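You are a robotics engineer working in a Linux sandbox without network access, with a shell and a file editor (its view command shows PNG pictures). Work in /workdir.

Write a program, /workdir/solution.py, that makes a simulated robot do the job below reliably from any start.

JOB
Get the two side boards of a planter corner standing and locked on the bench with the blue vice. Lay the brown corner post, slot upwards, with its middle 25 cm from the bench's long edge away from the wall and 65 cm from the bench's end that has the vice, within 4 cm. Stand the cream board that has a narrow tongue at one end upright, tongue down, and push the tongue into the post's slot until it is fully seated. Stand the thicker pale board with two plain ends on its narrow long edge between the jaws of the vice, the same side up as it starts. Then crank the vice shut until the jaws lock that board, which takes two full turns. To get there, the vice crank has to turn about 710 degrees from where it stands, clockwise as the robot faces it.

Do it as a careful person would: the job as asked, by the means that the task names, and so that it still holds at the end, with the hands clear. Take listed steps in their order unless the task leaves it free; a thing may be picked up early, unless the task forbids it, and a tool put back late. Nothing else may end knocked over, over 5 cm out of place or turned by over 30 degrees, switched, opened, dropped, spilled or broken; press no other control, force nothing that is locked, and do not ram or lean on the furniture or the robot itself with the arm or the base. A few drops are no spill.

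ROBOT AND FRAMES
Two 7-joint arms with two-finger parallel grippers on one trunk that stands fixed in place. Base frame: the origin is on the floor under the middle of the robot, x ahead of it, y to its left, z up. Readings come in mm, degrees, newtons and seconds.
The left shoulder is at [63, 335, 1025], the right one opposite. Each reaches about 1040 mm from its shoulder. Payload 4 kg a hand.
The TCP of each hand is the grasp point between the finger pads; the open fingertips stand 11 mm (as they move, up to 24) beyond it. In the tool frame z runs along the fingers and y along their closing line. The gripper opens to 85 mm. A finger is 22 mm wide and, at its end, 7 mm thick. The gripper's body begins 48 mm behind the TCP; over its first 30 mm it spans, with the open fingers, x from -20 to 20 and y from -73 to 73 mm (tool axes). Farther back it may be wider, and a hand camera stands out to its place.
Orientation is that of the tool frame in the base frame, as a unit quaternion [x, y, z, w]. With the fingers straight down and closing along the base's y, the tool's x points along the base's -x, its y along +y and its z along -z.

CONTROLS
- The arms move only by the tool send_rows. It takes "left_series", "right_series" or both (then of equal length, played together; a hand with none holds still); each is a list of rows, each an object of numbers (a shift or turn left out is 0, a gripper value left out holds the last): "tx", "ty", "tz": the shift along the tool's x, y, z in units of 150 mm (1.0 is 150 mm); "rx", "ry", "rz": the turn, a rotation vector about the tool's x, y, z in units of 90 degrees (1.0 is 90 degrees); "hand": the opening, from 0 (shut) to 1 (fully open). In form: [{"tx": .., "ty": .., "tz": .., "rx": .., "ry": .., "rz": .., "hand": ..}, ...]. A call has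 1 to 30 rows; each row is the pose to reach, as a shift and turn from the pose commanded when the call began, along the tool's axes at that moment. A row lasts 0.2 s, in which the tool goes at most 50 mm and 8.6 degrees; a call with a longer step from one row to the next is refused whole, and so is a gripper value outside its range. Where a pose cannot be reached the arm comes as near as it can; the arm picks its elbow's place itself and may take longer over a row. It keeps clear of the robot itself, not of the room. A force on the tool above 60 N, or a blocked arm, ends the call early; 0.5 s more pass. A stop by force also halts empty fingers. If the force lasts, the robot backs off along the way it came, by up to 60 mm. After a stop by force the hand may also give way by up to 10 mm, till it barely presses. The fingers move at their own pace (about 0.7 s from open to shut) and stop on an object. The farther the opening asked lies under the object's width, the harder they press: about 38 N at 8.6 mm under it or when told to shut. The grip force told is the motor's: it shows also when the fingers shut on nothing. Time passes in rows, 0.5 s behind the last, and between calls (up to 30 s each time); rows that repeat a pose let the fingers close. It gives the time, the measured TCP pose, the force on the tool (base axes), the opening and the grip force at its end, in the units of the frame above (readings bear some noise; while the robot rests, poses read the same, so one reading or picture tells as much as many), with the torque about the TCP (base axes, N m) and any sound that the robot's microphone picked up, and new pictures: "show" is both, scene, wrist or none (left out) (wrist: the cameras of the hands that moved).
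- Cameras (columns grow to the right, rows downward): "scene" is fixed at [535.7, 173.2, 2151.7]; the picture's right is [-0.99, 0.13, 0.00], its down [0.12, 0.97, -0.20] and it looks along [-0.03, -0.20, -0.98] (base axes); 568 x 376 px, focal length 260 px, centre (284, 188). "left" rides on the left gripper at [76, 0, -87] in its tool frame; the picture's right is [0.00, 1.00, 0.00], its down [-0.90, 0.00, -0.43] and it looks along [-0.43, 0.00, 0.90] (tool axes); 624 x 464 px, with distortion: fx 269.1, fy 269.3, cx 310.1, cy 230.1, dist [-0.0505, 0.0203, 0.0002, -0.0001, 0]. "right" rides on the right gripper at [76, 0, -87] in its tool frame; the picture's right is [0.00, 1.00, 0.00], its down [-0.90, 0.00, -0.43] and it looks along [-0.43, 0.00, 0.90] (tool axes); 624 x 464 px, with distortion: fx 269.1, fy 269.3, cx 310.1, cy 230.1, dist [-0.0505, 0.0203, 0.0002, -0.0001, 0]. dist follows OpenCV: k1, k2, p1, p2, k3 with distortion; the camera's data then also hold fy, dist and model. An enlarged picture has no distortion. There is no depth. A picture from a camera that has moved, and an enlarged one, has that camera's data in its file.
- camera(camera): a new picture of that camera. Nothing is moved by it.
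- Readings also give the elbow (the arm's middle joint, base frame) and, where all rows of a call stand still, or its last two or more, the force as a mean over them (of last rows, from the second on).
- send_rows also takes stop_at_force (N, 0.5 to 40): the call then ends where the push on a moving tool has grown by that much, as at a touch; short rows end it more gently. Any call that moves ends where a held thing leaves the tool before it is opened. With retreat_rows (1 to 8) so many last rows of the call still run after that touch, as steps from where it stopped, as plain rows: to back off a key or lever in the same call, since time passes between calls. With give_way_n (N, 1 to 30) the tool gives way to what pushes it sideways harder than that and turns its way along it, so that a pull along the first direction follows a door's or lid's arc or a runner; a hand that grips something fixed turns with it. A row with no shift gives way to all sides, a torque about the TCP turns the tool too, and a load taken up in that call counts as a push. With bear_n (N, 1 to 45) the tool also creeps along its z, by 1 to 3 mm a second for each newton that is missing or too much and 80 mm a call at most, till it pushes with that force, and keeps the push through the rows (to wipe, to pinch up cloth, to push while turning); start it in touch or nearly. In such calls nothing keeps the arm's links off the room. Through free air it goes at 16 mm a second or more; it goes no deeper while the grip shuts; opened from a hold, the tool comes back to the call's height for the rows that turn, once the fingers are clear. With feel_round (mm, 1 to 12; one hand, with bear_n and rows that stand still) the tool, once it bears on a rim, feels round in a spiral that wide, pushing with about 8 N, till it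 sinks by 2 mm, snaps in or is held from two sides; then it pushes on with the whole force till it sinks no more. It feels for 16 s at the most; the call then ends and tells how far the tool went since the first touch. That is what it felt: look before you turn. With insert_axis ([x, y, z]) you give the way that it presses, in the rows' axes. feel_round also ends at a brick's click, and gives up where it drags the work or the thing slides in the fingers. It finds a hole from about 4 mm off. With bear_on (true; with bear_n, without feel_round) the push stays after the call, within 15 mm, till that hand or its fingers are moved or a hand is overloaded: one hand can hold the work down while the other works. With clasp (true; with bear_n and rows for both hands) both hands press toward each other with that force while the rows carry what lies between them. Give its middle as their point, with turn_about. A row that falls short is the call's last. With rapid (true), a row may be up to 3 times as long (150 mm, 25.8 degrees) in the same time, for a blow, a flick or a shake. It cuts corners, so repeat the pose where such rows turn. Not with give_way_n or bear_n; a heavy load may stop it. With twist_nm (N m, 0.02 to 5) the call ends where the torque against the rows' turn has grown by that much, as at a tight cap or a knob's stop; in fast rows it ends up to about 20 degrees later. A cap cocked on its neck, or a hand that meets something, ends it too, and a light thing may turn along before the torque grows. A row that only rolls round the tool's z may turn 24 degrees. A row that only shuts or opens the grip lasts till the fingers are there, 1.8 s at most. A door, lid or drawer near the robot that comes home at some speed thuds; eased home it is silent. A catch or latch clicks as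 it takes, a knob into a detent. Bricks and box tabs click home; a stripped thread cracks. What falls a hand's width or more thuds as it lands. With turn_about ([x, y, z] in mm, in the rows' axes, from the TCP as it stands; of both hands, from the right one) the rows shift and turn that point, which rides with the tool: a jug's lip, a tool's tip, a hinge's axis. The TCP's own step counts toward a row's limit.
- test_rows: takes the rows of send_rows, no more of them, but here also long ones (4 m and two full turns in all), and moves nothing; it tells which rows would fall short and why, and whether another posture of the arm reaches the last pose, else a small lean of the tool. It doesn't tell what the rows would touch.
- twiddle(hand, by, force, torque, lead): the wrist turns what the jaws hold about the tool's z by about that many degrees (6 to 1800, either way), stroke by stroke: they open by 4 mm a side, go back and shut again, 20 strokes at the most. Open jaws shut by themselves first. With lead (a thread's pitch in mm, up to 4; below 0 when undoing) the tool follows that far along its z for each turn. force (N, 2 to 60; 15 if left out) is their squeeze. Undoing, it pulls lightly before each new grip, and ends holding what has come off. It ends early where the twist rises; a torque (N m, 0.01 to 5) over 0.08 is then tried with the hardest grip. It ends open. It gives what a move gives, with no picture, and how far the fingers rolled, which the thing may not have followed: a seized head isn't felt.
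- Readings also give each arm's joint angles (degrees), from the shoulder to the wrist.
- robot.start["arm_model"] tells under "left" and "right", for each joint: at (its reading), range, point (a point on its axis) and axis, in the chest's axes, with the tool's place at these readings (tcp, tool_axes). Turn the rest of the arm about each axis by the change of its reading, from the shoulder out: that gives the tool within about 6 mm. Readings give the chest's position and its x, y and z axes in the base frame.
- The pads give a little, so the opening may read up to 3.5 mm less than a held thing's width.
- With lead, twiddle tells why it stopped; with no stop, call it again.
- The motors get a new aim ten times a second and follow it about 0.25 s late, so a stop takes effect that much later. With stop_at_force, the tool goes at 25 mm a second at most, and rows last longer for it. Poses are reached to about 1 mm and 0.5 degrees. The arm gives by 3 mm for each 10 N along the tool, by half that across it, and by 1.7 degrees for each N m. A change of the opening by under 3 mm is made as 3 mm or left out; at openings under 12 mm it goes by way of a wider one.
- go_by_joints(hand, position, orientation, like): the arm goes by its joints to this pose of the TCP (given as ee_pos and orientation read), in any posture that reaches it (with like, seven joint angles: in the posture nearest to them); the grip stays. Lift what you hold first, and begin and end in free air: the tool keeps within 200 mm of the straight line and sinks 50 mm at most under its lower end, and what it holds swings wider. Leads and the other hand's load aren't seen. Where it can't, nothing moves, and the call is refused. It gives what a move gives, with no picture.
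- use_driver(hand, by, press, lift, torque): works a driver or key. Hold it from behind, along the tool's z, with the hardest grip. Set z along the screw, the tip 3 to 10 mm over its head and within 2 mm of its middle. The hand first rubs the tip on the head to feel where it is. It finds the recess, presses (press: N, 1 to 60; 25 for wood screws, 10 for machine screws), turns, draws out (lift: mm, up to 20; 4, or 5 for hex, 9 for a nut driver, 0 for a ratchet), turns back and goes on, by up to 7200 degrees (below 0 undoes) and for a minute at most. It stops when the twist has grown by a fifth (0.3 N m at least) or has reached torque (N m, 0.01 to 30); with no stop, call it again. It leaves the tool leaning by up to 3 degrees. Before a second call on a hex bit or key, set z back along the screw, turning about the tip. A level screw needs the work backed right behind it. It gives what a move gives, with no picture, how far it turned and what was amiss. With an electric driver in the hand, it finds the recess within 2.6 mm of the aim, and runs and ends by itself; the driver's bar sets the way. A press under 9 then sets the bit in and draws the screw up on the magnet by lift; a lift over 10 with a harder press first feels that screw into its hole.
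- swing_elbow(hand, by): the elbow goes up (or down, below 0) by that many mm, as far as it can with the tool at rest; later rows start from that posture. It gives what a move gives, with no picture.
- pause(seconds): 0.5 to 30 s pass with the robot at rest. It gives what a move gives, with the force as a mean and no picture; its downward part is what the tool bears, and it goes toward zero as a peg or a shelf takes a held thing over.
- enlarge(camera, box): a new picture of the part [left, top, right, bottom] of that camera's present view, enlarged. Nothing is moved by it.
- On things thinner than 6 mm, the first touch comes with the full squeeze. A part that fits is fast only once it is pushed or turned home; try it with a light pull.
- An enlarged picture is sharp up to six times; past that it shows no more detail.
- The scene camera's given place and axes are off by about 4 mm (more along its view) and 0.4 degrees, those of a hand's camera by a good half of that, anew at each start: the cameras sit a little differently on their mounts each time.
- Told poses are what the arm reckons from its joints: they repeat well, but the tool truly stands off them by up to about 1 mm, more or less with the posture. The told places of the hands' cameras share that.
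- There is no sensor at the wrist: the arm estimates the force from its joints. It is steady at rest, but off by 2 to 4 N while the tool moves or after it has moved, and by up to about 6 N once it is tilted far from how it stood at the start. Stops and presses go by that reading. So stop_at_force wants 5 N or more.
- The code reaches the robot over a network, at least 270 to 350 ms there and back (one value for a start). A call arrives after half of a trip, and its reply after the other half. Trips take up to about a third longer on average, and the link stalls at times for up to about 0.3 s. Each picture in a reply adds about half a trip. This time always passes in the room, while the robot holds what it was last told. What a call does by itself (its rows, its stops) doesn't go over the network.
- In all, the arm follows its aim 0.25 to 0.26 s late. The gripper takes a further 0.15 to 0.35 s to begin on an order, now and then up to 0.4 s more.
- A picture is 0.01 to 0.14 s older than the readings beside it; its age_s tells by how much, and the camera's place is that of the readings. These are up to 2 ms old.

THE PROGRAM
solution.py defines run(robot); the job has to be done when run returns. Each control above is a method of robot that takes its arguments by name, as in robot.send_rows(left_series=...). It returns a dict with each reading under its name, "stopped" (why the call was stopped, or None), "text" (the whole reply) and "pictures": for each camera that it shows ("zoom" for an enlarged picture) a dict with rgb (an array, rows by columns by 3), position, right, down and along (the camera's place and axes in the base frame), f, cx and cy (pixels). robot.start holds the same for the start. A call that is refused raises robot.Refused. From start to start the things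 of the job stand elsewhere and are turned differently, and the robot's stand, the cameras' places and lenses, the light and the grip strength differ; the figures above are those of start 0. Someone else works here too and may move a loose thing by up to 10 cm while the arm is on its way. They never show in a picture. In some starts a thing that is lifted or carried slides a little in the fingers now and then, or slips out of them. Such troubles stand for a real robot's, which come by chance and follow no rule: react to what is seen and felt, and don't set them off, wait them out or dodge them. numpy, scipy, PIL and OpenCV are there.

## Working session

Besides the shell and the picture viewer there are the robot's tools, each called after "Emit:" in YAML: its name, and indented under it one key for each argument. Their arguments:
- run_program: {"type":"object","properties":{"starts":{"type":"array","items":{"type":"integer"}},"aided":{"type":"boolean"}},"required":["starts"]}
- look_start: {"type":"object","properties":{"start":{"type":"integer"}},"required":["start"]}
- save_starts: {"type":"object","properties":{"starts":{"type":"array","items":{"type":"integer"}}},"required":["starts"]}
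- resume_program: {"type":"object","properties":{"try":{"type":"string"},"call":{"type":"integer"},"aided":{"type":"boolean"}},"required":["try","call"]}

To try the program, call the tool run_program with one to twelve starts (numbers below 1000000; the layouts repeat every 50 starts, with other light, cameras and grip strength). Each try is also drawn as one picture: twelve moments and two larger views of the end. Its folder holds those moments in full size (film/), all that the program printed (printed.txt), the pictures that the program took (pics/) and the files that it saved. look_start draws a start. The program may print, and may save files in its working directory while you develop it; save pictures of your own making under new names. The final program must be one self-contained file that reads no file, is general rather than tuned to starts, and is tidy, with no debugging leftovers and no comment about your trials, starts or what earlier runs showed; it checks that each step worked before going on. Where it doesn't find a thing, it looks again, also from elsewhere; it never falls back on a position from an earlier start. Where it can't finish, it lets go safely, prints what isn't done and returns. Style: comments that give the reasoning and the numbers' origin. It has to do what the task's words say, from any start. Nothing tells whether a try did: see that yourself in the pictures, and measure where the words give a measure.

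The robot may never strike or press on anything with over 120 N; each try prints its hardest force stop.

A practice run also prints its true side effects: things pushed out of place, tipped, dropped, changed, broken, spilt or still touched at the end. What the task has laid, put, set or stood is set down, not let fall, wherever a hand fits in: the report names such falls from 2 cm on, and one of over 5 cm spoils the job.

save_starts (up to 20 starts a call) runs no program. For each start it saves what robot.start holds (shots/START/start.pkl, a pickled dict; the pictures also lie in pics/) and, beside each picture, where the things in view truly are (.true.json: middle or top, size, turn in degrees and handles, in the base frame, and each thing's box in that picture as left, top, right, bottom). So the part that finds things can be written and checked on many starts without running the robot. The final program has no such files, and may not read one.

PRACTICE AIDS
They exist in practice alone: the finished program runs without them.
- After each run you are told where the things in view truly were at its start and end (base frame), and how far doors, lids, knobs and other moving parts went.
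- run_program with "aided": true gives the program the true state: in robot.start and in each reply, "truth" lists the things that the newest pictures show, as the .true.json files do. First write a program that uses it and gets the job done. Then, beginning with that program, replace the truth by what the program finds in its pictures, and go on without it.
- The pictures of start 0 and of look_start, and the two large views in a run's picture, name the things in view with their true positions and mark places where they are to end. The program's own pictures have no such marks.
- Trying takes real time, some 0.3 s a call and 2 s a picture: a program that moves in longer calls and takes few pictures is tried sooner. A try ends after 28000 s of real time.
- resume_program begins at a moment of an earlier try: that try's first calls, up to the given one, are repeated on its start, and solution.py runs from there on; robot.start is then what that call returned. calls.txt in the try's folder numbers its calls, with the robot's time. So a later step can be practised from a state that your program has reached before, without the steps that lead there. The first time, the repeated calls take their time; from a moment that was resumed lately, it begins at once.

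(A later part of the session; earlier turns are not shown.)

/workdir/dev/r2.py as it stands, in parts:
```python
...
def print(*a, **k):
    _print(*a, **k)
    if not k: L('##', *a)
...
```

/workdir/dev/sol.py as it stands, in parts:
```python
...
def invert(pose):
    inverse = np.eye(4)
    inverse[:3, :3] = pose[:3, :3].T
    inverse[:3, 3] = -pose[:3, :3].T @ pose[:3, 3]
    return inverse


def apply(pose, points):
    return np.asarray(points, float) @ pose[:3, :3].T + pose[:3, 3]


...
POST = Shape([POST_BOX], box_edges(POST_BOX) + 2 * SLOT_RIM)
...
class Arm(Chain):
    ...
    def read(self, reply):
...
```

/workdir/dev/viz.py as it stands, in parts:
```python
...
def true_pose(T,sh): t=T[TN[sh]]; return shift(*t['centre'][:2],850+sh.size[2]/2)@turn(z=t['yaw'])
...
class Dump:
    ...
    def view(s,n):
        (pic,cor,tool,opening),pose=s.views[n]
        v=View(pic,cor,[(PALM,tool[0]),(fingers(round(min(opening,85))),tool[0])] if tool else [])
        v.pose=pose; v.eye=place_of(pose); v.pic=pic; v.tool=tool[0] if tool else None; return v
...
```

```bash
cd /workdir; cat src/p6_plan.py
```

```text
# ---------------------------------------------------------------------------- planning
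# Costs rank the ways of doing a step: 1 is one clear drawback, such as a joint near its limit
# or a hand that passes close to something. What can't be done costs infinitely much.

POST_GOAL = (250.0, 650.0)      # from the bench's front edge and from its vice end
HOVER = 110.0                   # from here the camera shows most of a part, at 0.7 mm a pixel
DETOUR = 4.0                    # the cost of having to shift a part before it can be taken
RUN_UP = 235.0                  # from the vice's middle to where the plain board is 20 mm clear of it
TONGUE_LENGTH = TONGUE_TIP - SHOULDER
# How high over its place a part arrives, by what it is put on.
HEADROOM = {BENCH: 30.0, POST: TONGUE_LENGTH + 25, VICE: 25.0}


def room_cost(gap, least):
    return shortfall(gap, 25) if gap >= least else np.inf


def best_posture(arm, world, waypoints, postures=None):
    """The cost of following the waypoints, and the posture to begin in."""
    poses = through(waypoints, 50.0, 15.0)
    tracks = arm.trace(arm.postures(waypoints[0]) if postures is None else postures, [waypoints[0], *poses])
    if not len(tracks):
        return np.inf, None
    # Drawbacks: limits, an elbow swung far out, and a straight wrist, whose rolls may flip.
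    costs = (shortfall(arm.room(tracks).min(1), 20).sum(1) + np.abs(tracks[..., 2]).max(1) / 120
             + shortfall(np.abs(tracks[..., 5]).min(1), 20))
    for k in np.argsort(costs)[:4]:
        if world.distance(arm.spine(tracks[k]), [arm.column]).min() > LINK_RADIUS + 10:
            return costs[k], tracks[k, 0]
    return np.inf, None


@dataclass
class Grip:
    """A way to hold a part across its width. The poses are the tool's, in the part's frame."""
    entry: np.ndarray   # where the fingers shut
    drawn: np.ndarray   # where they then go, to tip the part square to the pads if it is not
    tool: np.ndarray    # while the part is held
    width: float        # between the pads when they first touch
    drags: bool         # too poor a hold to lift the part, which has to stay on the bench
    cost: float

    @property
    def leans(self):
        return self.drawn is not self.entry

    @property
    def opening(self):
        return min(OPEN, round(self.width) + 18)


def from_above(tool):
    """Whether a hand comes at least 15 degrees from above, and leans less than 55 to a side."""
    return tool[2, 2] < -0.25 and abs(tool[2, 1]) < 0.82


@dataclass
class Transfer:
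    """A way to bring a part to a goal, where it rests on base."""
    arm: Chain
    part: Shape
    grip: Grip
    goal: np.ndarray
    base: Shape
    cost: float = 0.0
    posture: np.ndarray = None
    carry: list = None      # the tool's poses from the part's place to just over its goal

    def over(self, height):
        """The tool's pose with the part that high over its goal."""
        return shift(z=height) @ self.goal @ self.grip.tool

    def height(self):
        return self.arm.pose[2, 3] - self.over(0)[2, 3]

    def held(self):
        """The part's pose, going by the hand's."""
        return self.arm.pose @ invert(self.grip.tool)

    def approach(self, world):
        grasp = world[self.part] @ self.grip.entry
        return [self.arm.raised(grasp @ shift(z=-HOVER)), grasp @ shift(z=-HOVER), grasp]

    def departure(self):
        leave = self.over(0) @ shift(z=-HOVER)
        return [self.over(0), leave, self.arm.raised(leave)]

    def clear(self, world, poses):
        """Whether the loaded hand has room at each pose. A dragged part may keep what it has."""
        part, grip = self.part, self.grip
        ignore = [part, BENCH] if grip.drags else [part]
        least = 8 if self.base is VICE else 12      # the open jaws leave 10 mm on either side
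        if grip.drags:
            least = min(least, world.gap(part, [world[part]], ignore) - 1)
        return ((world.gaps(part, poses @ invert(grip.tool), ignore) > least)
                & (world.gaps(HAND, poses, [part]) > 10)
                & (world.gaps(fingers(grip.opening), poses, [part, BENCH]) > 8))

    def lowest_carry(self, world, waypoints):
        """Raise each pose on the way just enough to clear things: a part that slips falls little."""
        way = np.array([waypoints[0], *through(waypoints, 25.0)])
        if self.grip.drags:
            return list(way) if self.clear(world, way).all() else None

        def at_heights(poses, heights):
            return np.array([self.arm.in_reach(shift(z=height - pose[2, 3]) @ pose)
                             for pose, height in zip(poses, heights)])

        parts = way @ invert(self.grip.tool)
        heights = way[:, 2, 3] - parts[:, 2, 3] + self.part.half_height(parts) + BENCH_Z + HEADROOM[BENCH]
        heights[0] = max(heights[0], way[0, 2, 3] + 20)
        heights[-1] = max(heights[-1], self.over(HEADROOM[self.base])[2, 3])
        blocked = np.arange(len(way))
        for rise in (0, 20, 20, 20, 25, 25, 30, 40, 50):
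            heights[blocked] += rise
            blocked = blocked[~self.clear(world, at_heights(way[blocked], heights[blocked]))]
            if not len(blocked):
                break
        # Each height holds for its neighbours too, and the way to it is a ramp.
        steps = np.abs(np.subtract.outer(*2 * [np.arange(len(way))]))
        way = at_heights(way, (heights - 30 * np.maximum(steps - 1, 0)).max(1))
        return [*way, self.over(way[-1, 2, 3] - self.over(0)[2, 3])] if self.clear(world, way).all() else None

    def check(self, world, posture=None):
        """Choose the way to carry the part, and a posture; return what they cost.

        With a posture given, the hand already hovers over the part.
        """
        done, claws = world.after(self.part, self.goal), fingers(self.grip.opening)
        approach, departure = self.approach(world), self.departure()

        def follow(carry):
            if posture is None:
                return best_posture(self.arm, done, approach + carry + departure)
            return best_posture(self.arm, done, approach[1:] + carry + departure, posture[None])

        drawn, release = world[self.part] @ self.grip.drawn, self.over(0)
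        straight = [drawn, self.over(0 if self.grip.drags else HEADROOM[self.base])]
        if posture is None and follow(straight)[0] == np.inf:
            return np.inf       # a quick test that weeds out most options
        for state, waypoints in ((world, approach), (done, departure[::-1])):
            way = through(waypoints)[:-1]
            if state.gap(HAND, way) < 5 or state.gap(claws, way, [self.part, self.base]) < 3:
                return np.inf
        routes = [([drawn, release], self.base is VICE)]
        if self.base is VICE:
            # Coming in along the gap, a board stays low, and right side up if it slips. The hand
            # waits two rows before the gap, or it would cut the corner.
            beside = shift(*RUN_UP * world[VICE][:3, 1]) @ release
            routes.insert(0, ([drawn, beside, beside, beside, release], 0))
        best = np.inf
        for waypoints, cost in routes:
            if cost + 0.3 < best and (carry := self.lowest_carry(world, waypoints)):
                arm_cost, chosen = follow([drawn, *carry[:-1:2], carry[-1]])
                cost += arm_cost + (max(pose[2, 3] for pose in carry) - self.over(HEADROOM[self.base])[2, 3]) / 100
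                if cost < best:
                    best, self.carry, self.posture = cost, carry, chosen
        return best


def square_hold(size, tilt, offset, depth):
    """The tool's pose with the fingertips' lowest corner that deep, the pads' middle at the offset."""
    tip, sine, cosine = fingertip(size[1]), np.sin(np.radians(tilt)), np.cos(np.radians(tilt))
    z = size[2] / 2 - depth + tip * cosine + 11 * abs(sine)
    return hand_pose(offset - (tip - 10) * sine, 0, z, 0, tilt)


def square_grips(part, base, roll):
    """The grips that come at one of the part's four long faces."""
    _, width, height = size = part.size[[0, 2, 1]] if roll % 180 else part.size
    if base is POST:
        # Tilted toward the tongue, the hand ends up tilted the other way once the board stands,
        # with the camera below, where it sees tongue and slot. The mass centre is at -10.
        spots, tilts, depths = [(0, -10), (0, -45), (0, -75)], (25, 35, 45, 55), (24, 18)
    elif base is VICE:
        # The board stands 11 mm above the jaws; only the thin last 7 mm of a finger fit beside it.
        spots, tilts, depths = [(0, 0), (180, 0)], (0, 15, -15, 30, -30, 45), (18,)
    else:
        spots = [(side, offset) for side, end in ((0, part.low[0, 0]), (180, -part.high[0, 0]))
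                 for offset in (0, end + 15, end + 30, end / 2)]
        tilts, depths = (0, 15, -15, 30, -30, 45, 60, 70), (min(34, height - 6), 20)
    for (side, offset), tilt in itertools.product(spots, tilts):
        for depth in depths:
            tool = turn(x=roll) @ turn(z=side) @ square_hold(size, tilt, offset, depth)
            x, _, z = apply(invert(tool), (TONGUE_TIP + 20, 0, 0)) - CAMERA_PLACE
            if part.distance(invert(tool), HAND.skin).min() < 5 or (base is POST and x > 0.23 * z):
                continue    # the palm would touch, or the slot would lie beyond the picture's rim
            # Only the light tongued board stays level when it is lifted off its middle.
            drags = base is BENCH and abs(offset) > 50 * (part is TONGUED)
            cost = abs(tilt - 35 * (base is POST)) / 60 + abs(offset) / 100 + shortfall(depth, 34) + drags
            yield Grip(tool, tool, tool, width, drags, cost)
            break


def leaning_grips(part):
    """For a board that lies crosswise and too far off, the hand leans over it from the side.

    The far pad takes the far top edge and the near fingertip the near face. Drawn toward the
    robot, the board then rolls on its near bottom edge until it lies flat between the pads.
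    """
    length, width, height = part.size
    # The more the hand leans, the less deep it may grip before its near finger meets the bench.
    if part is PLAIN:
        rolls, leans, offsets = (0,), ((15, 20), (25, 20), (35, 20), (45, 15)), (0, 30 - length / 2)
    else:
        rolls, leans, offsets = (0, 180), ((6, 18), (12, 12)), (0,)
    for roll, side, sign, (lean, depth), tilt, offset in itertools.product(
            rolls, (0, 180), (1, -1), leans, (0, 25), offsets):
        far, frame = sign * width / 2, turn(x=roll) @ turn(z=side)
        held = square_hold(part.size, tilt, offset, depth)
        span = (width + (depth - 4) * np.sin(np.radians(lean))) / np.cos(np.radians(lean))
        # The far pad keeps its place on the edge while the fingers shut, and grow 4 mm longer.
        opened = shift(y=-sign * (span - width) / 2) @ held
        entry, drawn = (frame @ edge @ turn(x=sign * lean) @ invert(edge) @ tool for edge, tool in
                        ((shift(0, far, height / 2), opened), (shift(0, -far, -height / 2), held)))
        cost = 2.5 + lean / 15 + 2 * shortfall(depth, 20) + tilt / 60 + abs(offset) / 100 + (offset != 0)
        yield Grip(entry, drawn, frame @ held, span, offset != 0, cost)


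@functools.lru_cache(maxsize=None)
def grips(part, base):
    """The ways to hold a part that is to be put on base."""
    rolls = (0,) if base is VICE else (0, 90, 180, 270)
    found = [grip for roll in rolls for grip in square_grips(part, base, roll)]
    return found + list(leaning_grips(part) if base is BENCH and part is not POST else ())


def hand_room(world, grip, tool, *touched):
    """What it costs that other things are near the hand while it is round a part."""
    return (room_cost(world.gap(HAND, [tool], touched[:1]), 8)
            + room_cost(world.gap(fingers(grip.opening), [tool], touched), 3))


def holds_in_reach(world, arms, part, base):
    """The (arm, grip, cost) by which a part can be taken where it is."""
    pose = world[part]
    for arm, grip in itertools.product(arms, grips(part, base)):
        grasp = pose @ grip.entry
        suits = lies_well(part, pose) if grip.leans else lies_flat(part, pose) or not grip.drags
        if suits and from_above(grasp) and arm.reaches(grasp):
            if (room := hand_room(world, grip, grasp, part, BENCH)) < np.inf:
                yield arm, grip, grip.cost + room + shortfall(WRIST_REACH - arm.stretch(grasp), 70)


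def plan_transfer(world, holds, part, goals, base, banned=(), below=np.inf):
    """The cheapest transfer to one of the goals, given as (pose, cost); None if there is none."""
    options = []
    for (arm, grip, hold_cost), (goal, cost) in itertools.product(holds, goals):
        grasp, release = world[part] @ grip.entry, goal @ grip.tool
        swing = abs(wrap(heading(release[:, 1]) - heading(grasp[:, 1])))
        cost += hold_cost + shortfall(WRIST_REACH - arm.stretch(release), 70) + swing / 300
        # Near half a turn, the least correction would send the wrist round the other way.
        if (swing < 172 and from_above(release) and arm.stretch(release) < WRIST_REACH - 6
                and (not grip.drags or goal[2, :3] @ world[part][2, :3] > 0.5)
                and not any(arm is other and max(apart(grasp, a) + apart(release, b)) < 10 for other, a, b in banned)):
            options.append(Transfer(arm, part, grip, goal, base, cost))
    best = None
    for option in sorted(options, key=lambda option: option.cost)[:100]:
        if option.cost + 0.4 >= below:
            break
        if option.arm.reaches(option.over(0)):
            option.cost += hand_room(world, option.grip, option.over(0), part, base)
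            option.cost += option.check(world) if option.cost < below else 0
            if option.cost < below:
                best, below = option, option.cost
    return best


def in_slot(post, side=90):
    """The tongued board with its shoulders on the post."""
    return post @ shift(z=POST.size[2] / 2) @ turn(z=side) @ turn(y=90) @ shift(x=-SHOULDER)


def in_vice(vice, side=90):
    return vice @ shift(z=VICE_BED + PLAIN.size[2] / 2) @ turn(z=side)


def plan_tongued(world, arms, banned=()):
    goals = [(in_slot(world[POST], side), 0) for side in (90, -90)]
    return plan_transfer(world, holds_in_reach(world, arms, TONGUED, POST), TONGUED, goals, POST, banned)


def plan_plain(world, arms, banned=()):
    goals = [(in_vice(world[VICE], side), 0) for side in (90, -90)]
    return plan_transfer(world, holds_in_reach(world, arms, PLAIN, VICE), PLAIN, goals, VICE, banned)


def slot_cost(world, arms):
    """How well any arm could work at the slot, whatever way the tongued board came there."""
    costs = []
    for arm, side, grip in itertools.product(arms, (90, -90), grips(TONGUED, POST)[:2]):
        release = in_slot(world[POST], side) @ grip.tool
        if arm.reaches(release):
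            route = [shift(z=HEADROOM[POST]) @ release, release, release @ shift(z=-HOVER)]
            costs.append(best_posture(arm, world, route)[0])
    return min(costs, default=np.inf)


def plan_post(world, arms, banned=()):
    """The post's turn is free. It is chosen so that the boards can follow, if possible at once."""
    options = []
    for yaw in range(0, 180, 15):
        goal = world[BENCH] @ shift(*POST_GOAL, POST.size[2] / 2) @ turn(z=yaw)
        laid = world.after(POST, goal)
        cost = room_cost(world.gap(POST, [goal], [POST, BENCH]) - 8, 4)
        if cost < np.inf:
            options.append((cost, slot_cost(laid, arms), laid))
    best, below, holds = None, np.inf, list(holds_in_reach(world, arms, POST, BENCH))
    for cost, at_slot, laid in sorted(options, key=lambda option: option[0] + option[1]):
        goals = [(laid[POST] @ turn(z=side), cost) for side in (0, 180)]
        if post := plan_transfer(world, holds, POST, goals, BENCH, banned, below - at_slot - 0.5):
            tongued = plan_tongued(laid, arms)
            post.cost += tongued.cost if tongued else at_slot + DETOUR
            if post.cost < below and not plan_plain(laid.after(TONGUED, in_slot(laid[POST])), arms):
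                post.cost += DETOUR
            if post.cost < below:
                best, below = post, post.cost
    return best


def cost_of(plan):
    return plan.cost if plan else np.inf


def plan_aside(world, arms, part, next_plan=None, banned=(), stance=None):
    """Bring a part to a free place, off the post's goal, from which next_plan(world) does best.

    Failing that, to any free place clearly nearer to the robot. The stance is how it is to rest
    there, as a turn against how it first lay; without one it is laid as it should lie.
    """
    bench, start = world[BENCH], laid_flat(part, world[part])
    centre = apply(bench, [(*POST_GOAL, 30)])
    enough = 25 if stance is None else 8    # places to compare; plans that look far ahead are slow
    if stance is None:
        stance = turn(x=90 * (part is TONGUED and abs(world[part][2, 1]) > abs(world[part][2, 2]) + 0.2))
    # Half a turn about its axis of symmetry is as good.
    stances = [shift(z=part.half_height(stance) - part.size[2] / 2) @ stance @ half_turn
               for half_turn in (turn(), turn(x=180) if part is TONGUED else turn(z=180))]
    holds = [(arm, grip, cost) for arm, grip, cost in holds_in_reach(world, arms, part, BENCH)
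             if any(from_above(stance @ grip.tool) for stance in stances)]
    if not holds:
        return None

    def awkwardness(pose):
        """How far beyond easy reach a part lies; a hand can tilt along it, so that way is cheap.

        The tongued board is taken from behind, so its tongue should point away from the arm.
        """
        x, y, _ = apply(invert(pose), [arm.shoulder for arm in arms]).T
        far = np.maximum(0, np.hypot(np.maximum(np.abs(x) - 130, 0), y) - 600) / 80
        askew = np.maximum(0, np.abs(heading((-x, y))) - 45) / 45
        return (far + askew * (part is TONGUED)).min()

    places = []
    step = 25 if min(holds, key=lambda hold: hold[2])[1].drags else 45
    for i, j, yaw in itertools.product(range(-9, 10), range(-9, 10), range(-180, 180, 20)):
        place = shift(i * step, j * step) @ start @ turn(z=yaw)
        cost = np.hypot(i, j) * step / 400 + abs(yaw) / 300
        if (abs(yaw) <= 90 or part is TONGUED or stance[2, 2] < 0.5) and cost > 0.1:
            places.append((place, cost + awkwardness(place)))
    best, below, fallback, tried = None, np.inf, None, []
    least = min(cost for *_, cost in holds) + (2 if next_plan else 1)   # what any place will add
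    queue = [(cost, k, 0) for k, (_, cost) in enumerate(places)]
    heapq.heapify(queue)
    while queue and queue[0][0] + least < below and len(tried) < (enough if best else 60):
        cost, k, judged = heapq.heappop(queue)
        place = places[k][0]
        goal = place @ stances[0]
        if not judged:
            if apply(invert(bench) @ goal, part.skin)[:, :2].min() > 5:
                # The post, 155 mm to its corners, should be free to lie any way round.
                cost += 0 if part is POST else 6 * shortfall(part.distance(goal, centre)[0], 185)
                gap = world.gap(part, [goal], [part, BENCH])
                if gap > 20:
                    heapq.heappush(queue, (cost + 2 * shortfall(gap, 55), k, 1))
            continue
        if (any(np.less(apart(place, other), (2.5 * step, 15)).all() for other in tried)
                or all(arm.stretch(place @ stance @ grip.tool) > WRIST_REACH - 6
                       for (arm, grip, _), stance in itertools.product(holds, stances))):
            continue
        tried.append(place)
        later = cost_of(next_plan(world.after(part, goal))) if next_plan else 0
        goals = [(place @ stance, cost) for stance in stances]
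        if later < below:
            if plan := plan_transfer(world, holds, part, goals, BENCH, banned, below - later):
                best, below = plan, plan.cost + later
        elif not best and not fallback and awkwardness(place) < awkwardness(start) - 0.5:
            fallback = plan_transfer(world, holds, part, goals, BENCH, banned)
    return best or fallback


def in_place(world, part):
    """Whether a part has been set down where the job wants it."""
    # Between the jaws there is no room to take the plain board again, so it may stay as it fell.
    if part not in world.poses or (part in world.fallen and part is not PLAIN):
        return False
    pose = world[part]
    if part is POST:
        # The job allows 40 mm; the bench's edges are known to within 10.
        return lies_well(POST, pose) and np.hypot(*(invert(world[BENCH]) @ pose)[:2, 3] - POST_GOAL) < 25
    if part is TONGUED:
        return in_place(world, POST) and any(np.less(apart(pose, in_slot(world[POST], side)), (8, 6)).all()
                                             for side in (90, -90))
    across, along, up = (invert(world[VICE]) @ pose)[:3, 3] - (0, 0, VICE_BED + PLAIN.size[2] / 2)
    return abs(across) < 15 and abs(along) < 40 and abs(up) < 5 and pose[2, 2] > 0.99


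def plan_next(world, arms, banned=()):
    """The next transfer in the job's order, or one that makes way for it; None if there is none."""
    def aside(part, next_plan=None, state=world):
        return plan_aside(state, arms, part, next_plan, banned)

    def post(state):
        return plan_post(state, arms, banned)

    def tongued(state):
        return plan_tongued(state, arms, banned)

    def plain(state):
        return plan_plain(state, arms, banned)

    def plain_later(state):
        return plain(state.after(TONGUED, in_slot(state[POST])))

    def plain_alone(state):
        return plain(state.after(POST, shift(z=-1000)))

    def set_free(part, *neighbours):
        """Shift whatever leaves the fingers no room at a part."""
        for other in neighbours:
            if other.distance(world[other], apply(world[part], part.skin)).min() < 100:
                plan = aside(other, lambda state: aside(part, None, state))
                if plan and aside(part, None, world.after(other, plan.goal)):
                    return plan
        return None

    def put_right(part, next_plan):
        """A hand can't roll a part by a quarter turn without meeting the bench. So if need be the
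        part is stood on end and taken anew, and before that brought to where there is room to."""
        as_it_lies = turn(x=90 * round(heading(world[part][2, [2, 1]]) / 90))

        def up_end(state, then=None):
            return plan_aside(state, arms, part, then, banned, turn(y=90) @ as_it_lies)

        if plan := aside(part, next_plan) or aside(part):
            return plan
        if plan := up_end(world):
            return up_end(world, lambda state: aside(part, None, state)) or plan
        return plan_aside(world, arms, part, up_end, banned, as_it_lies)

    def toward_post():
        # A board far off has to be dragged nearer, which is easiest before the post lies there.
        if not in_place(world, PLAIN) and not plain_alone(world) and (plan := aside(PLAIN, plain_alone)):
            return plan
        if plan := post(world):
            laid = world.after(POST, plan.goal)
            # A board that the post would shut in has to go first.
            for part, next_plan in ((TONGUED, tongued), (PLAIN, plain_later)):
                if not (in_place(world, part) or next_plan(laid) or aside(part, next_plan, laid)):
                    if first := aside(part, lambda state: next_plan(state.after(POST, laid[POST]))):
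                        return first
            return plan
        centre = apply(world[BENCH], [(*POST_GOAL, 30)])
        for part, next_plan in ((PLAIN, plain_alone), (TONGUED, None)):
            if part.distance(world[part], centre)[0] < 170 and (plan := aside(part, next_plan)):
                return plan
        return aside(POST, post) or set_free(POST, TONGUED, PLAIN)

    def toward_tongued():
        if not in_place(world, PLAIN) and not plain_later(world):
            if plan := aside(PLAIN, plain_later) or set_free(PLAIN, POST):
                return plan
        if plan := tongued(world) or aside(TONGUED, tongued):
            return plan
        if (plan := post(world)) and tongued(world.after(POST, plan.goal)):
            return plan
        return set_free(TONGUED, POST, PLAIN)

    # A part that has fallen askew is first laid as it should lie.
    for part, next_plan in ((TONGUED, tongued if in_place(world, POST) else None), (PLAIN, plain_alone), (POST, None)):
        if not lies_well(part, world[part]) and not in_place(world, part) and (plan := put_right(part, next_plan)):
            return plan
    if not in_place(world, POST):
        return toward_post()
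    if not in_place(world, TONGUED):
        return toward_tongued()
    return plain(world) or aside(PLAIN, plain)


@dataclass
class Cranking:
    """A way to hold the crank's handle. The handle spins on its pin, so the hand keeps its turn."""
    arm: Chain
    tool: np.ndarray    # the tool's pose in the handle's frame
    cost: float
    posture: np.ndarray = None

    def at(self, world, angle):
        return handle_pose(world[VICE], angle) @ self.tool


def plan_cranking(world, arms, first, last, banned=()):
    options = []
    for roll, lean, side in itertools.product(range(-80, 81, 20), (10, 25, 40, 55), (0, 180)):
        # The hand leans back from the vice, or its body would meet the hub at the circle's bottom.
        # The handle creeps 5 mm to and fro on the pads, and behind them the fingers would curl
        # round it and draw it in. So it is held 6 mm nearer to the fingertips.
        tool = turn(x=roll) @ hand_pose(-2, 0, 0, 0, lean) @ turn(z=side) @ shift(z=-6)
        circle = [handle_pose(world[VICE], angle) @ tool for angle in range(0, 360, 20)]
        cost = (room_cost(world.gap(HAND, circle), 10) + room_cost(world.gap(fingers(OPEN), circle), 5)
                + abs(lean - 25) / 40 + abs(roll) / 120 + side / 400)
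        options += [Cranking(arm, tool, cost) for arm in arms
                    if not any(arm is other.arm and np.allclose(tool, other.tool) for other in banned)]
    best, below = None, np.inf
    for option in sorted(options, key=lambda option: option.cost):
        if option.cost + 0.3 >= below:
            break
        circle = [option.at(world, angle) for angle in np.arange(first, last + 30, 20)]
        hover, leave = (option.at(world, angle) @ shift(z=-HOVER) for angle in (first, last))
        route = [option.arm.raised(hover), hover, *circle, leave, option.arm.raised(leave)]
        cost, option.posture = best_posture(option.arm, world, route)
        if option.cost + cost < below and world.gap(HAND, through(route[:3]) + through(route[-3:])) > 10:
            best, below = option, option.cost + cost
    return best
```

```bash
cd /workdir; cat dev/r2.py; cat dev/t35.py; cat dev/viz.py; ls runs | tail -50 | tr '\n' ' '
```

```text
# ======================= development hooks (not part of the final program)
import pickle, time, sys
np.set_printoptions(suppress=True, precision=1, linewidth=200)
_TN = {POST: 'mortised post', TONGUED: 'tenoned rail', PLAIN: 'door rail'}
_KEY = {BENCH: 'bench', VICE: 'vice', CRANK_SWEEP: 'sweep', POST: 'post', PLAIN: 'plain', TONGUED: 'tongued', SLOT: 'slot', FINGERTIPS: 'tips', PALM: 'palm'}
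_log = open('log.txt', 'w'); _S = dict(truth={}, n=0, t=0, calls=0); _fits = []
def L(*a): print('%5.0f c%d' % (_S['t'], _S['calls']), *a, file=_log, flush=True)
def _say(t):
    if t is None: return '-'
    if isinstance(t, Cranking): return 'crank %s %.1f %s' % (t.arm.side, t.cost, t.tool[:3, 2].round(2).tolist())
    g = t.grip.entry; tilt = np.degrees(np.arctan2(g[0, 2], -g[2, 2])); lean = np.degrees(np.arcsin(g[2, 1]))
    return '%s%s%s%.1f t%d x%d%s%s h%d' % (NAMES[t.part][:2], {BENCH: 'b', POST: 'S', VICE: 'V'}[t.base], t.arm.side[0].upper(), t.cost, round(tilt), g[0, 3], ' l%d' % round(lean) if abs(lean) > 1 else '', ' drag' if t.grip.drags else '', max(p[2, 3] for p in t.carry) - t.carry[0][2, 3]) + (' END' if abs(t.goal[2, 0]) > .5 and t.base is BENCH else '')
def _held(rep, h):
    if rep[h + '_gripper_force'] < 10 and not rep['stopped']: return ''
    T = shift(*rep[h + '_ee_pos']); T[:3, :3] = Rotation.from_quat(rep[h + '_orientation']).as_matrix()
    ts = [t for t in rep.get('truth', []) if t['name'] in _TN.values()]
    if not ts: return ''
    t = min(ts, key=lambda t: np.linalg.norm(t['centre'] - place_of(T)))
    return 'HELD %s %s z%d t%s' % (t['name'][:3], apply(invert(T), t['centre']).round().astype(int), t['centre'][2], t.get('tilt'))
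class _Spy:
    def __init__(s, r): s.r = r; s.start = r.start; s.Refused = r.Refused; s.note(r.start)
    def note(s, rep):
        for t in rep.get('truth', []): _S['truth'][t['name']] = t
        _S['t'] = rep.get('time_s', _S['t'])
    def __getattr__(s, name):
        def call(**k):
            try: rep = getattr(s.r, name)(**k)
            except s.Refused as e: L('REFUSED', name, e); raise
            _S['calls'] += 1; s.note(rep)
            if name == 'camera': _S['pic'] = rep['pictures'][k['camera']]; _S['n'] += 1
            if name == 'send_rows':
                h = 'left' if 'left_series' in k else 'right'; rows = k[h + '_series']
                L(' ', h[0], len(rows), {a: b for a, b in k.items() if 'series' not in a and a != 'insert_axis'} or '', rows[0] if 'hand' in rows[0] else '', np.array(rep[h + '_ee_pos']), 'F', np.array(rep[h + '_ft_force']), 'w', rep[h + '_gripper_width'], rep[h + '_gripper_force'], _held(rep, h), rep['stopped'] or '', *[(a, b) for a, b in rep.items() if 'sound' in a or 'hear' in a or 'felt' in a])
            if name == 'go_by_joints': L('  joints', k['hand'][0], np.array(rep[k['hand'] + '_ee_pos']), rep['stopped'] or '') if rep['stopped'] else 0
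            if name == 'test_rows' and any('short' in a for a in rep): L('test', rep['text'][:300])
            return rep
        return call
_view_init = View.__init__
def _init(s, picture, correction=np.eye(4), blinds=()):
    _view_init(s, picture, correction, blinds); s.n = _S['n']; s.args = (picture, correction, [p for _, p in blinds][:1], _S.get('opening'))
View.__init__ = _init
_look = Arm.look
def _l(s):
    _S['opening'] = s.opening; v = _look(s); _S['tool'] = s.pose
    return v
Arm.look = _l
_fit_edges = fit_edges
def _err(shape, pose):
    t = _S['truth'].get(_TN.get(POST if shape is SLOT else shape))
    if not t: return ''
    return 'err %s yaw %.1f tilt %s/%.1f' % (place_of(pose) - t['centre'], wrap(heading(pose[:, 1]) - 90 - t['yaw'], 180), t.get('tilt'), np.degrees(np.arccos(min(1, abs(pose[2, 2])))))
_views = {}
def fit_edges(view, shape, pose, spans, others=(), pivot=None):
    f = _fit_edges(view, shape, pose, spans, others, pivot); who = sys._getframe(1).f_code.co_name
    if shape is not FINGERTIPS:
        _views[view.n] = (view.args, view.pose)
        _fits.append(dict(n=view.n, who=who, shape=_KEY[shape], pose=pose, spans=spans, others=[(_KEY[s], p) for s, p in others], pivot=pivot, out=f.pose, support=f.support, ends=f.ends, truth=dict(_S['truth'])))
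    if who not in ('find_part', 'look', '<listcomp>'):
        L('fit', view.n, who, _KEY[shape], 'sup %.2f ends %.2f' % (f.support, f.ends), 'by', place_of(invert(pose) @ f.pose), turn_of(invert(pose) @ f.pose), _err(shape, f.pose))
    return f
_spot = Workplace.spot
def _sp(s, part, view, near=None):
    f = _spot(s, part, view, near); _views[view.n] = (view.args, view.pose)
    g = [e for e in _fits if f is not None and e['out'] is f]
    _fits.append(dict(n=view.n, who='spot', shape=_KEY[part], pose=near, others=[(_KEY[a], p) for a, p in s.world.around(part)], bench=s.world[BENCH], out=f, truth=dict(_S['truth'])))
    L('spot', view.n, _KEY[part], *(['sup %.2f ends %.2f' % (g[0]['support'], g[0]['ends']), _err(part, f)] if f is not None else ['NONE']))
    return f
Workplace.spot = _sp
_worlds = []
def _wrap(name):
    inner = globals()[name]
    def f(world, *a):
        t = time.time(); p = inner(world, *a); L('PLAN', _say(p), '%.0fs' % (time.time() - t)); _S.setdefault('plans', []).append(_say(p))
        _worlds.append(dict(poses={_KEY[k]: v for k, v in world.poses.items() if k in _KEY}, solid=np.packbits(world.clutter.solid), shape=world.clutter.solid.shape))
        return p
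    globals()[name] = f
_wrap('plan_next'); _wrap('plan_cranking')
_print = print
def print(*a, **k):
    _print(*a, **k)
    if not k: L('##', *a)
_run = run
def run(robot):
    t = time.time()
    try: _run(_Spy(robot))
    finally:
        _print(' | '.join(_S.get('plans', [])), 'sim %.0f s, %d calls, %d pics' % (_S['t'], _S['calls'], _S['n']))
        pickle.dump(dict(views=_views, fits=_fits, worlds=_worlds, start={k: v for k, v in robot.start.items() if k != 'pictures'}), open('dump.pkl', 'wb'))
from viz import *
D=Dump('028_start53'); ims=[]
for n in (45,48):
    f=D.of(n,'see_slot')[0]; T=f['truth']; true=true_pose(T,POST); print(n,(invert(true)@f['pose'])[:3,3],(invert(true)@f['out'])[:3,3])
    ims+= [D.draw(n,[]),D.draw(n,[(SLOT,f['out'],(255,0,0)),(SLOT,true,(0,0,255))])]
tile(ims,2)
from sol import *
import pickle,time
from lay import truth
np.set_printoptions(suppress=True,precision=1,linewidth=200)
def start(s): return pickle.load(open(f'/workdir/shots/{s}/start.pkl','rb'))
def true_vice(T): return shift(*T['vice crank']['pivot'][:2],850)@turn(z=heading(T['vice crank']['axis']))@shift(146)
TN={POST:'mortised post',TONGUED:'tenoned rail',PLAIN:'door rail'}
def true_pose(T,sh): t=T[TN[sh]]; return shift(*t['centre'][:2],850+sh.size[2]/2)@turn(z=t['yaw'])
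def overlay(pic,view,items,size=400,pad=15):
    P=np.vstack([view.project(apply(p,sh.marks)) for sh,p,_ in items]).clip(0,view.extent); lo=P.min(0)-pad; hi=P.max(0)+pad; k=size/(hi-lo).max(); c=(lo+hi)/2
    M=np.array([[k,0,size/2-k*c[0]],[0,k,size/2-k*c[1]]]); im=cv2.warpAffine(pic['rgb'],M,(size,size),flags=cv2.INTER_CUBIC)
    for sh,p,col in items:
        pts=apply(p,sh.marks); ok=~sh.hides(p,view.eye,pts,-.4)&view.sees(pts)
        for q in view.project(pts[ok])@M[:,:2].T+M[:,2]: cv2.circle(im,tuple(np.int32(q*16)),12,col,-1,cv2.LINE_AA,4)
    return im
def tile(ims,cols,out='/workdir/view/a.png'):
    ims=list(ims)
    while len(ims)%cols: ims.append(0*ims[0])
    cv2.imwrite(out,np.vstack([np.hstack(ims[i:i+cols]) for i in range(0,len(ims),cols)])[:,:,::-1])
def tool_of(d,c):
    tool=shift(*d[c+'_ee_pos']); tool[:3,:3]=Rotation.from_quat(d[c+'_orientation']).as_matrix(); return tool
def true_bench(T): return true_vice(T)@shift(-131,-220)
KEYS={'bench':BENCH,'vice':VICE,'sweep':CRANK_SWEEP,'post':POST,'plain':PLAIN,'tongued':TONGUED}
def load_survey(path):
    d=pickle.load(open(path+'/survey.pkl','rb')); poses={KEYS[k]:v for k,v in d['poses'].items()}; views=[]
    for e in d['views']:
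        v=View.__new__(View); v.__dict__.update(e); v.colour=np.float32(v.colour); v.blinds=[(s,p) for p in e['blinds'] for s in (PALM,fingers(85))]; views.append(v)
    w=World(Clutter(poses[BENCH]),poses)
    return w,views
def draw_world(w,k=3,extra=()):
    c=w.clutter; h=(c.solid*np.arange(1,c.solid.shape[2]+1)).max(2)
    im=cv2.applyColorMap(np.uint8(h*9),cv2.COLORMAP_JET)[:,:,::-1].copy(); im[h==0]=255
    im=cv2.resize(im,None,fx=k,fy=k,interpolation=cv2.INTER_NEAREST)
    for sh,p in [*w.around(),*extra]:
        for q in c.grid.indices(apply(p,sh.skin)).T: cv2.circle(im,(int((q[1]+.5)*k),int((q[0]+.5)*k)),0,(0,0,0) if (sh,) and not any(p is e[1] for e in extra) else (255,0,255),1)
    q=c.grid.indices(apply(w[BENCH],[(250,650,0)])).T[0]; cv2.circle(im,(int(q[1]*k),int(q[0]*k)),4,(0,160,0),1)
    return im[::-1,::-1].copy()
def rgb_of(v):
    l,r,y=np.moveaxis(v.colour,2,0); g=l-(r-y)/3; return np.uint8(np.clip(np.exp(np.dstack([g+r,g,g-y]))-8,0,255))
def hand_view(d,c):
    p=d['pictures'][c]; v=View(p); tool=tool_of(d,c)
    f=fit_edges(v,FINGERTIPS,tool,(7,7,7,0,0,0),pivot=tool)
    return View(p,shift(*(place_of(tool)-place_of(f.pose))@v.pose[:3,:3]),[(PALM,tool),(fingers(85),tool)]),(invert(tool)@f.pose)[:3,3]
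_CL=None
def true_world(s):
    global _CL
    d=start(s); T=truth(s); arms=[Chain(d,'left'),Chain(d,'right')]; arms[0].side='L'; arms[1].side='R'; B=true_bench(T); V=true_vice(T)
    c=Clutter(B); x,y=c.grid.x,c.grid.y; c.solid=np.zeros((*x.shape,39),bool)
    for box,h in [((400,560,790,935),26),((270,520,1050,1270),20),((575,750,410,750),26),((330,690,55,315),1),((751,999,-200,2000),26)]: c.solid[within(x,y,box),:h]=True
    return World(c,{BENCH:B,VICE:V,CRANK_SWEEP:V,**{a.column:shift(*a.shoulder) for a in arms},**{sh:true_pose(T,sh) for sh in NAMES}}),arms
def say(t,w=None):
    if t is None: return '-'
    g=t.grip.entry; tilt=np.degrees(np.arctan2(g[0,2],-g[2,2])); lean=np.degrees(np.arcsin(g[2,1]))
    return '%s%s%s%.1f t%d%s%s h%d'%(NAMES[t.part][:2],{BENCH:'b',POST:'S',VICE:'V'}[t.base],t.arm.side[0].upper(),t.cost,round(tilt),' l%d'%round(lean) if abs(lean)>1 else '',' drag' if t.grip.drags else '',max(p[2,3] for p in t.carry)-t.carry[0][2,3])+(' END' if abs(t.goal[2,0])>.5 and t.base is BENCH else '')
import sys,collections
class Why:
    "count the lines at which planner functions return inf"
    def __enter__(s):
        s.c=collections.Counter()
        def prof(f,ev,arg):
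            if ev=='return' and f.f_code.co_filename.endswith('sol.py') and f.f_code.co_name in('check','best_posture','trace','room_cost'):
                n=f.f_code.co_name
                if n=='trace':
                    if not len(arg):
                        L=f.f_locals; k=arg.shape[1]/len(L['poses']); m=L.get('moved'); j=tuple(sorted(set(L['self'].room(m).argmin(1)[L['self'].room(m).min(1)<=3]+1))) if m is not None and len(m) else 'ik'
                        s.c['trace%.1f:%s'%(k,''.join(map(str,j)))]+=1
                    return
                v=arg[0] if isinstance(arg,tuple) else arg
                s.c[n+(':%d'%(f.f_back.f_lineno if n=='room_cost' else f.f_lineno) if v==np.inf else ' ok')]+=1
        sys.setprofile(prof); return s
    def __exit__(s,*a): sys.setprofile(None); print(dict(s.c.most_common(12)))
KEYS.update(slot=SLOT,tips=FINGERTIPS,palm=PALM)
import glob as _g
class Dump:
        if not path.startswith('/'): path=sorted(_g.glob('/workdir/runs/'+path+'*'))[-1]
        s.path=path; s.__dict__.update(pickle.load(open(path+'/dump.pkl','rb')))
    def view(s,n):
        (pic,cor,tool,opening),pose=s.views[n]
        v=View(pic,cor,[(PALM,tool[0]),(fingers(round(min(opening,85))),tool[0])] if tool else [])
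        v.pose=pose; v.eye=place_of(pose); v.pic=pic; v.tool=tool[0] if tool else None; return v
    def of(s,n,who=None): return [f for f in s.fits if f['n']==n and (f['who']==who if who else f['who'] not in('find_part','<listcomp>'))]
    def draw(s,n,items=None,k=1):
        v=s.view(n); im=cv2.resize(v.pic['rgb'],None,fx=k,fy=k,interpolation=cv2.INTER_CUBIC)
        if items is None: items=[(KEYS[f['shape']],f['out'],c) for f,c in zip(s.of(n)[::-1],[(255,0,0),(0,0,255),(0,200,0),(255,0,255)]) if f['out'] is not None]
        for sh,p,col in items:
            pts=apply(p,sh.marks); ok=~sh.hides(p,v.eye,pts,-.4)&v.sees(pts)
            for q in (v.project(pts[ok])+.5)*k-.5: cv2.circle(im,tuple(np.int32(q*16)),14,col,-1,cv2.LINE_AA,4)
        cv2.putText(im,str(n),(4,14),0,.5,(255,0,255),1)
        return im
    def world(s,k):
        e=s.worlds[k]; poses={KEYS[a]:b for a,b in e['poses'].items()}; arms=[Chain(s.start,'left'),Chain(s.start,'right')]; arms[0].side='L'; arms[1].side='R'
        c=Clutter(poses[BENCH]); c.solid=np.unpackbits(e['solid'])[:np.prod(e['shape'])].reshape(e['shape'])>0
        return World(c,{**poses,**{a.column:shift(*a.shoulder) for a in arms}}),arms
def pad(im,h=464,w=624):
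    k=min(h/im.shape[0],w/im.shape[1]); im=cv2.resize(im,None,fx=k,fy=k,interpolation=cv2.INTER_AREA) if abs(k-1)>1e-3 else im
    o=np.zeros((h,w,3),np.uint8); o[:im.shape[0],:im.shape[1]]=im[:h,:w]; return o
021_start9 022_start10 022_start11 022_start12 022_start2 022_start8 022_start9 023_start13 023_start14 023_start15 023_start16 023_start17 023_start18 023_start19 023_start20 023_start21 024_start22 024_start24 024_start30 024_start38 025_start23 025_start25 025_start26 025_start27 025_start28 025_start29 025_start31 025_start32 026_start0 026_start1 026_start33 026_start34 026_start35 026_start36 026_start37 026_start39 027_start1 027_start32 027_start36 027_start39 028_start50 028_start53 028_start54 028_start55 028_start56 028_start57 028_start70 028_start74 028_start86 028_start88 
```

```bash
cd /workdir/dev; cat > t36.py <<'EOF'
from viz import *
import glob,re
for p in sorted(glob.glob('/workdir/runs/02[3-8]*')):
    try: D=Dump(p)
    except Exception as e: print(p,e); continue
    fs=[f for f in D.fits if f['who']=='see_slot']
    log=open(p+'/log.txt').read()
    plans=re.findall(r'PLAN (toS\S+ t\d+ x-?\d+)',log)
    out=[]
    for f in fs:
        T=f['truth']
        if 'mortised post' not in T: continue
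        true=true_pose(T,POST); v=D.view(f['n'])
        slot=apply(true,(0,0,32.5)); d=v.eye-slot; el=np.degrees(np.arcsin(d[2]/np.linalg.norm(d)))
        loc=true[:3,:3].T@d; sg=np.sign(loc[1])
        out.append('el%.0f pri%.1f out%.1f/%.1f s%.2f'%(el,sg*(invert(true)@f['pose'])[1,3],sg*(invert(true)@f['out'])[1,3],(invert(true)@f['out'])[0,3],f['support']))
    print(p[-11:],plans,' | '.join(out[:4]),len(out))
EOF
python3 t36.py
```

```text
023_start13 ['toSL1.1 t35 x-15'] el40 pri1.0 out1.9/-0.9 s0.90 | el40 pri1.9 out1.5/-1.0 s0.90 2
023_start14 ['toSL1.1 t35 x-15'] el40 pri-0.4 out-0.2/1.0 s0.97 | el39 pri-0.2 out-0.7/0.9 s0.97 2
023_start15 ['toSL0.9 t35 x-15'] el40 pri0.4 out1.5/0.1 s0.85 | el40 pri1.5 out1.7/0.2 s0.87 2
023_start16 ['toSL1.1 t25 x-14', 'toSL0.9 t35 x-15'] el35 pri-0.5 out1.0/0.1 s0.90 | el34 pri1.0 out0.7/0.1 s0.93 | el40 pri-0.7 out0.2/0.3 s0.84 | el40 pri0.2 out0.1/0.8 s0.88 4
023_start17 ['toSL1.2 t35 x-15'] el41 pri0.1 out0.5/-0.8 s0.94 1
023_start18 ['toSL2.0 t35 x-15'] el40 pri-0.9 out-0.8/0.6 s0.96 | el40 pri-0.8 out-0.6/0.3 s0.97 2
023_start19 ['toSR1.1 t25 x-14', 'toSR0.8 t35 x-15'] el40 pri-1.2 out4.4/0.5 s0.91 | el39 pri4.4 out4.5/0.3 s0.89 2
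023_start20 ['toSL1.0 t35 x-15', 'toSL1.4 t45 x-16'] el46 pri0.2 out-0.8/-1.1 s0.87 1
023_start21 ['toSL1.8 t25 x-14'] el35 pri-1.2 out-0.5/-0.6 s0.96 1
024_start22 ['toSL0.7 t35 x-15', 'toSL0.7 t35 x-15'] el40 pri-0.6 out-1.4/-1.0 s0.94 1
024_start24 ['toSL1.5 t25 x-14', 'toSL1.5 t25 x-14'] el35 pri-0.2 out1.2/-0.4 s0.96 | el34 pri1.2 out1.2/-0.5 s0.96 2
024_start30 ['toSL1.2 t35 x-15'] el40 pri0.9 out-0.0/-0.8 s0.95 | el40 pri-0.0 out0.3/-0.8 s0.96 2
024_start38 ['toSL1.2 t35 x-15'] el40 pri0.0 out-0.4/0.2 s0.97 1
025_start23 ['toSL1.0 t35 x-15', 'toSL1.1 t35 x-15'] el41 pri-0.5 out-0.0/0.2 s0.97 | el42 pri-0.0 out-0.1/0.5 s0.96 2
025_start25 ['toSL1.8 t45 x-16'] el45 pri-0.9 out-0.1/-0.4 s0.87 1
025_start26 ['toSL1.0 t35 x-15', 'toSL1.6 t35 x-15'] el40 pri0.7 out-0.4/-0.2 s0.95 1
025_start27 ['toSL1.1 t35 x-15'] el41 pri0.7 out-0.1/0.2 s0.94 1
025_start28 ['toSL1.7 t25 x-14'] el34 pri-2.2 out-1.5/-0.5 s0.96 1
025_start29 ['toSL1.0 t35 x-15'] el40 pri-1.4 out-1.1/-0.8 s0.98 1
025_start31 ['toSL1.9 t35 x-15', 'toSL2.0 t25 x-14', 'toSL1.8 t25 x-14'] el35 pri-0.6 out-0.7/-0.8 s0.95 1
025_start32 ['toSL0.8 t35 x-15'] el40 pri-1.3 out-2.0/-0.5 s0.93 1
/026_start0 ['toSL0.9 t35 x-15', 'toSL1.0 t45 x-16'] el46 pri0.8 out-1.0/-0.3 s0.93 1
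/026_start1 ['toSL1.0 t35 x-15'] el41 pri0.5 out-0.7/-0.2 s0.97 1
026_start33 ['toSL1.0 t35 x-15'] el40 pri-0.4 out1.2/-2.5 s0.60 | el41 pri1.2 out0.8/-1.6 s0.85 2
026_start34 ['toSL0.9 t35 x-15'] el39 pri0.3 out1.3/-0.5 s0.89 | el38 pri1.3 out1.1/-0.5 s0.85 2
026_start35 ['toSL3.2 t25 x-14'] el35 pri0.0 out0.2/0.5 s0.99 1
026_start36 ['toSL1.5 t35 x-15'] el40 pri-0.7 out0.6/-0.6 s0.96 | el40 pri0.6 out-0.0/-0.7 s0.96 2
026_start37 ['toSL1.4 t35 x-15'] el41 pri1.4 out0.5/-0.6 s0.96 | el41 pri0.5 out0.0/-0.3 s0.96 2
026_start39 ['toSL3.0 t45 x-16', 'toSL3.1 t45 x-51', 'toSL2.2 t45 x-16', 'toSL2.1 t45 x-16'] el43 pri-2.5 out-0.0/-0.5 s0.93 | el42 pri-0.0 out-0.3/-0.4 s0.96 2
/027_start1 ['toSL1.0 t35 x-15'] el40 pri-0.2 out-1.2/0.8 s0.97 1
027_start32 ['toSL1.5 t25 x-14'] el34 pri-1.0 out-2.9/-0.3 s0.86 1
027_start36 ['toSL1.5 t35 x-15'] el39 pri-0.3 out0.3/-0.5 s0.90 | el39 pri0.3 out0.3/-0.4 s0.87 2
027_start39 ['toSL0.8 t35 x-15', 'toSL1.0 t35 x-15', 'toSL1.6 t25 x-14'] el35 pri1.6 out-0.2/0.5 s0.93 | el34 pri-0.2 out-0.3/0.5 s0.94 2
028_start50 ['toSL0.9 t35 x-15'] el40 pri-0.0 out-0.8/-0.3 s0.98 1
028_start53 ['toSR1.7 t25 x-14', 'toSR1.3 t25 x-14', 'toSR1.5 t35 x-15'] el33 pri-1.4 out5.8/-0.1 s0.74 | el32 pri5.8 out6.1/-0.1 s0.86 | el31 pri6.1 out6.1/-0.1 s0.79 | el30 pri6.1 out8.5/-0.2 s0.33 15
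028_start54 ['toSL1.0 t35 x-15', 'toSL1.8 t25 x-14', 'toSL2.1 t25 x-14'] el34 pri0.7 out-0.7/-0.2 s0.98 1
028_start55 ['toSL1.3 t35 x-15'] el39 pri2.0 out-0.0/0.4 s0.79 1
028_start56 ['toSL0.9 t35 x-15'] el40 pri-0.1 out1.3/-0.2 s0.89 | el39 pri1.3 out1.1/-0.2 s0.89 2
028_start57 ['toSL0.7 t35 x-15'] el38 pri1.1 out-0.7/0.8 s0.94 1
028_start70 ['toSL1.1 t35 x-15'] el40 pri1.3 out0.3/-1.1 s0.95 1
028_start74 ['toSL1.5 t25 x-14'] el35 pri0.2 out-0.3/0.8 s0.98 1
028_start86 ['toSL1.6 t35 x-15'] el40 pri-0.3 out-0.2/-0.4 s0.95 | el40 pri-0.2 out-0.0/-0.5 s0.95 2
028_start88 ['toSL1.3 t25 x-14'] el33 pri-0.8 out-0.9/1.3 s0.93 1
```

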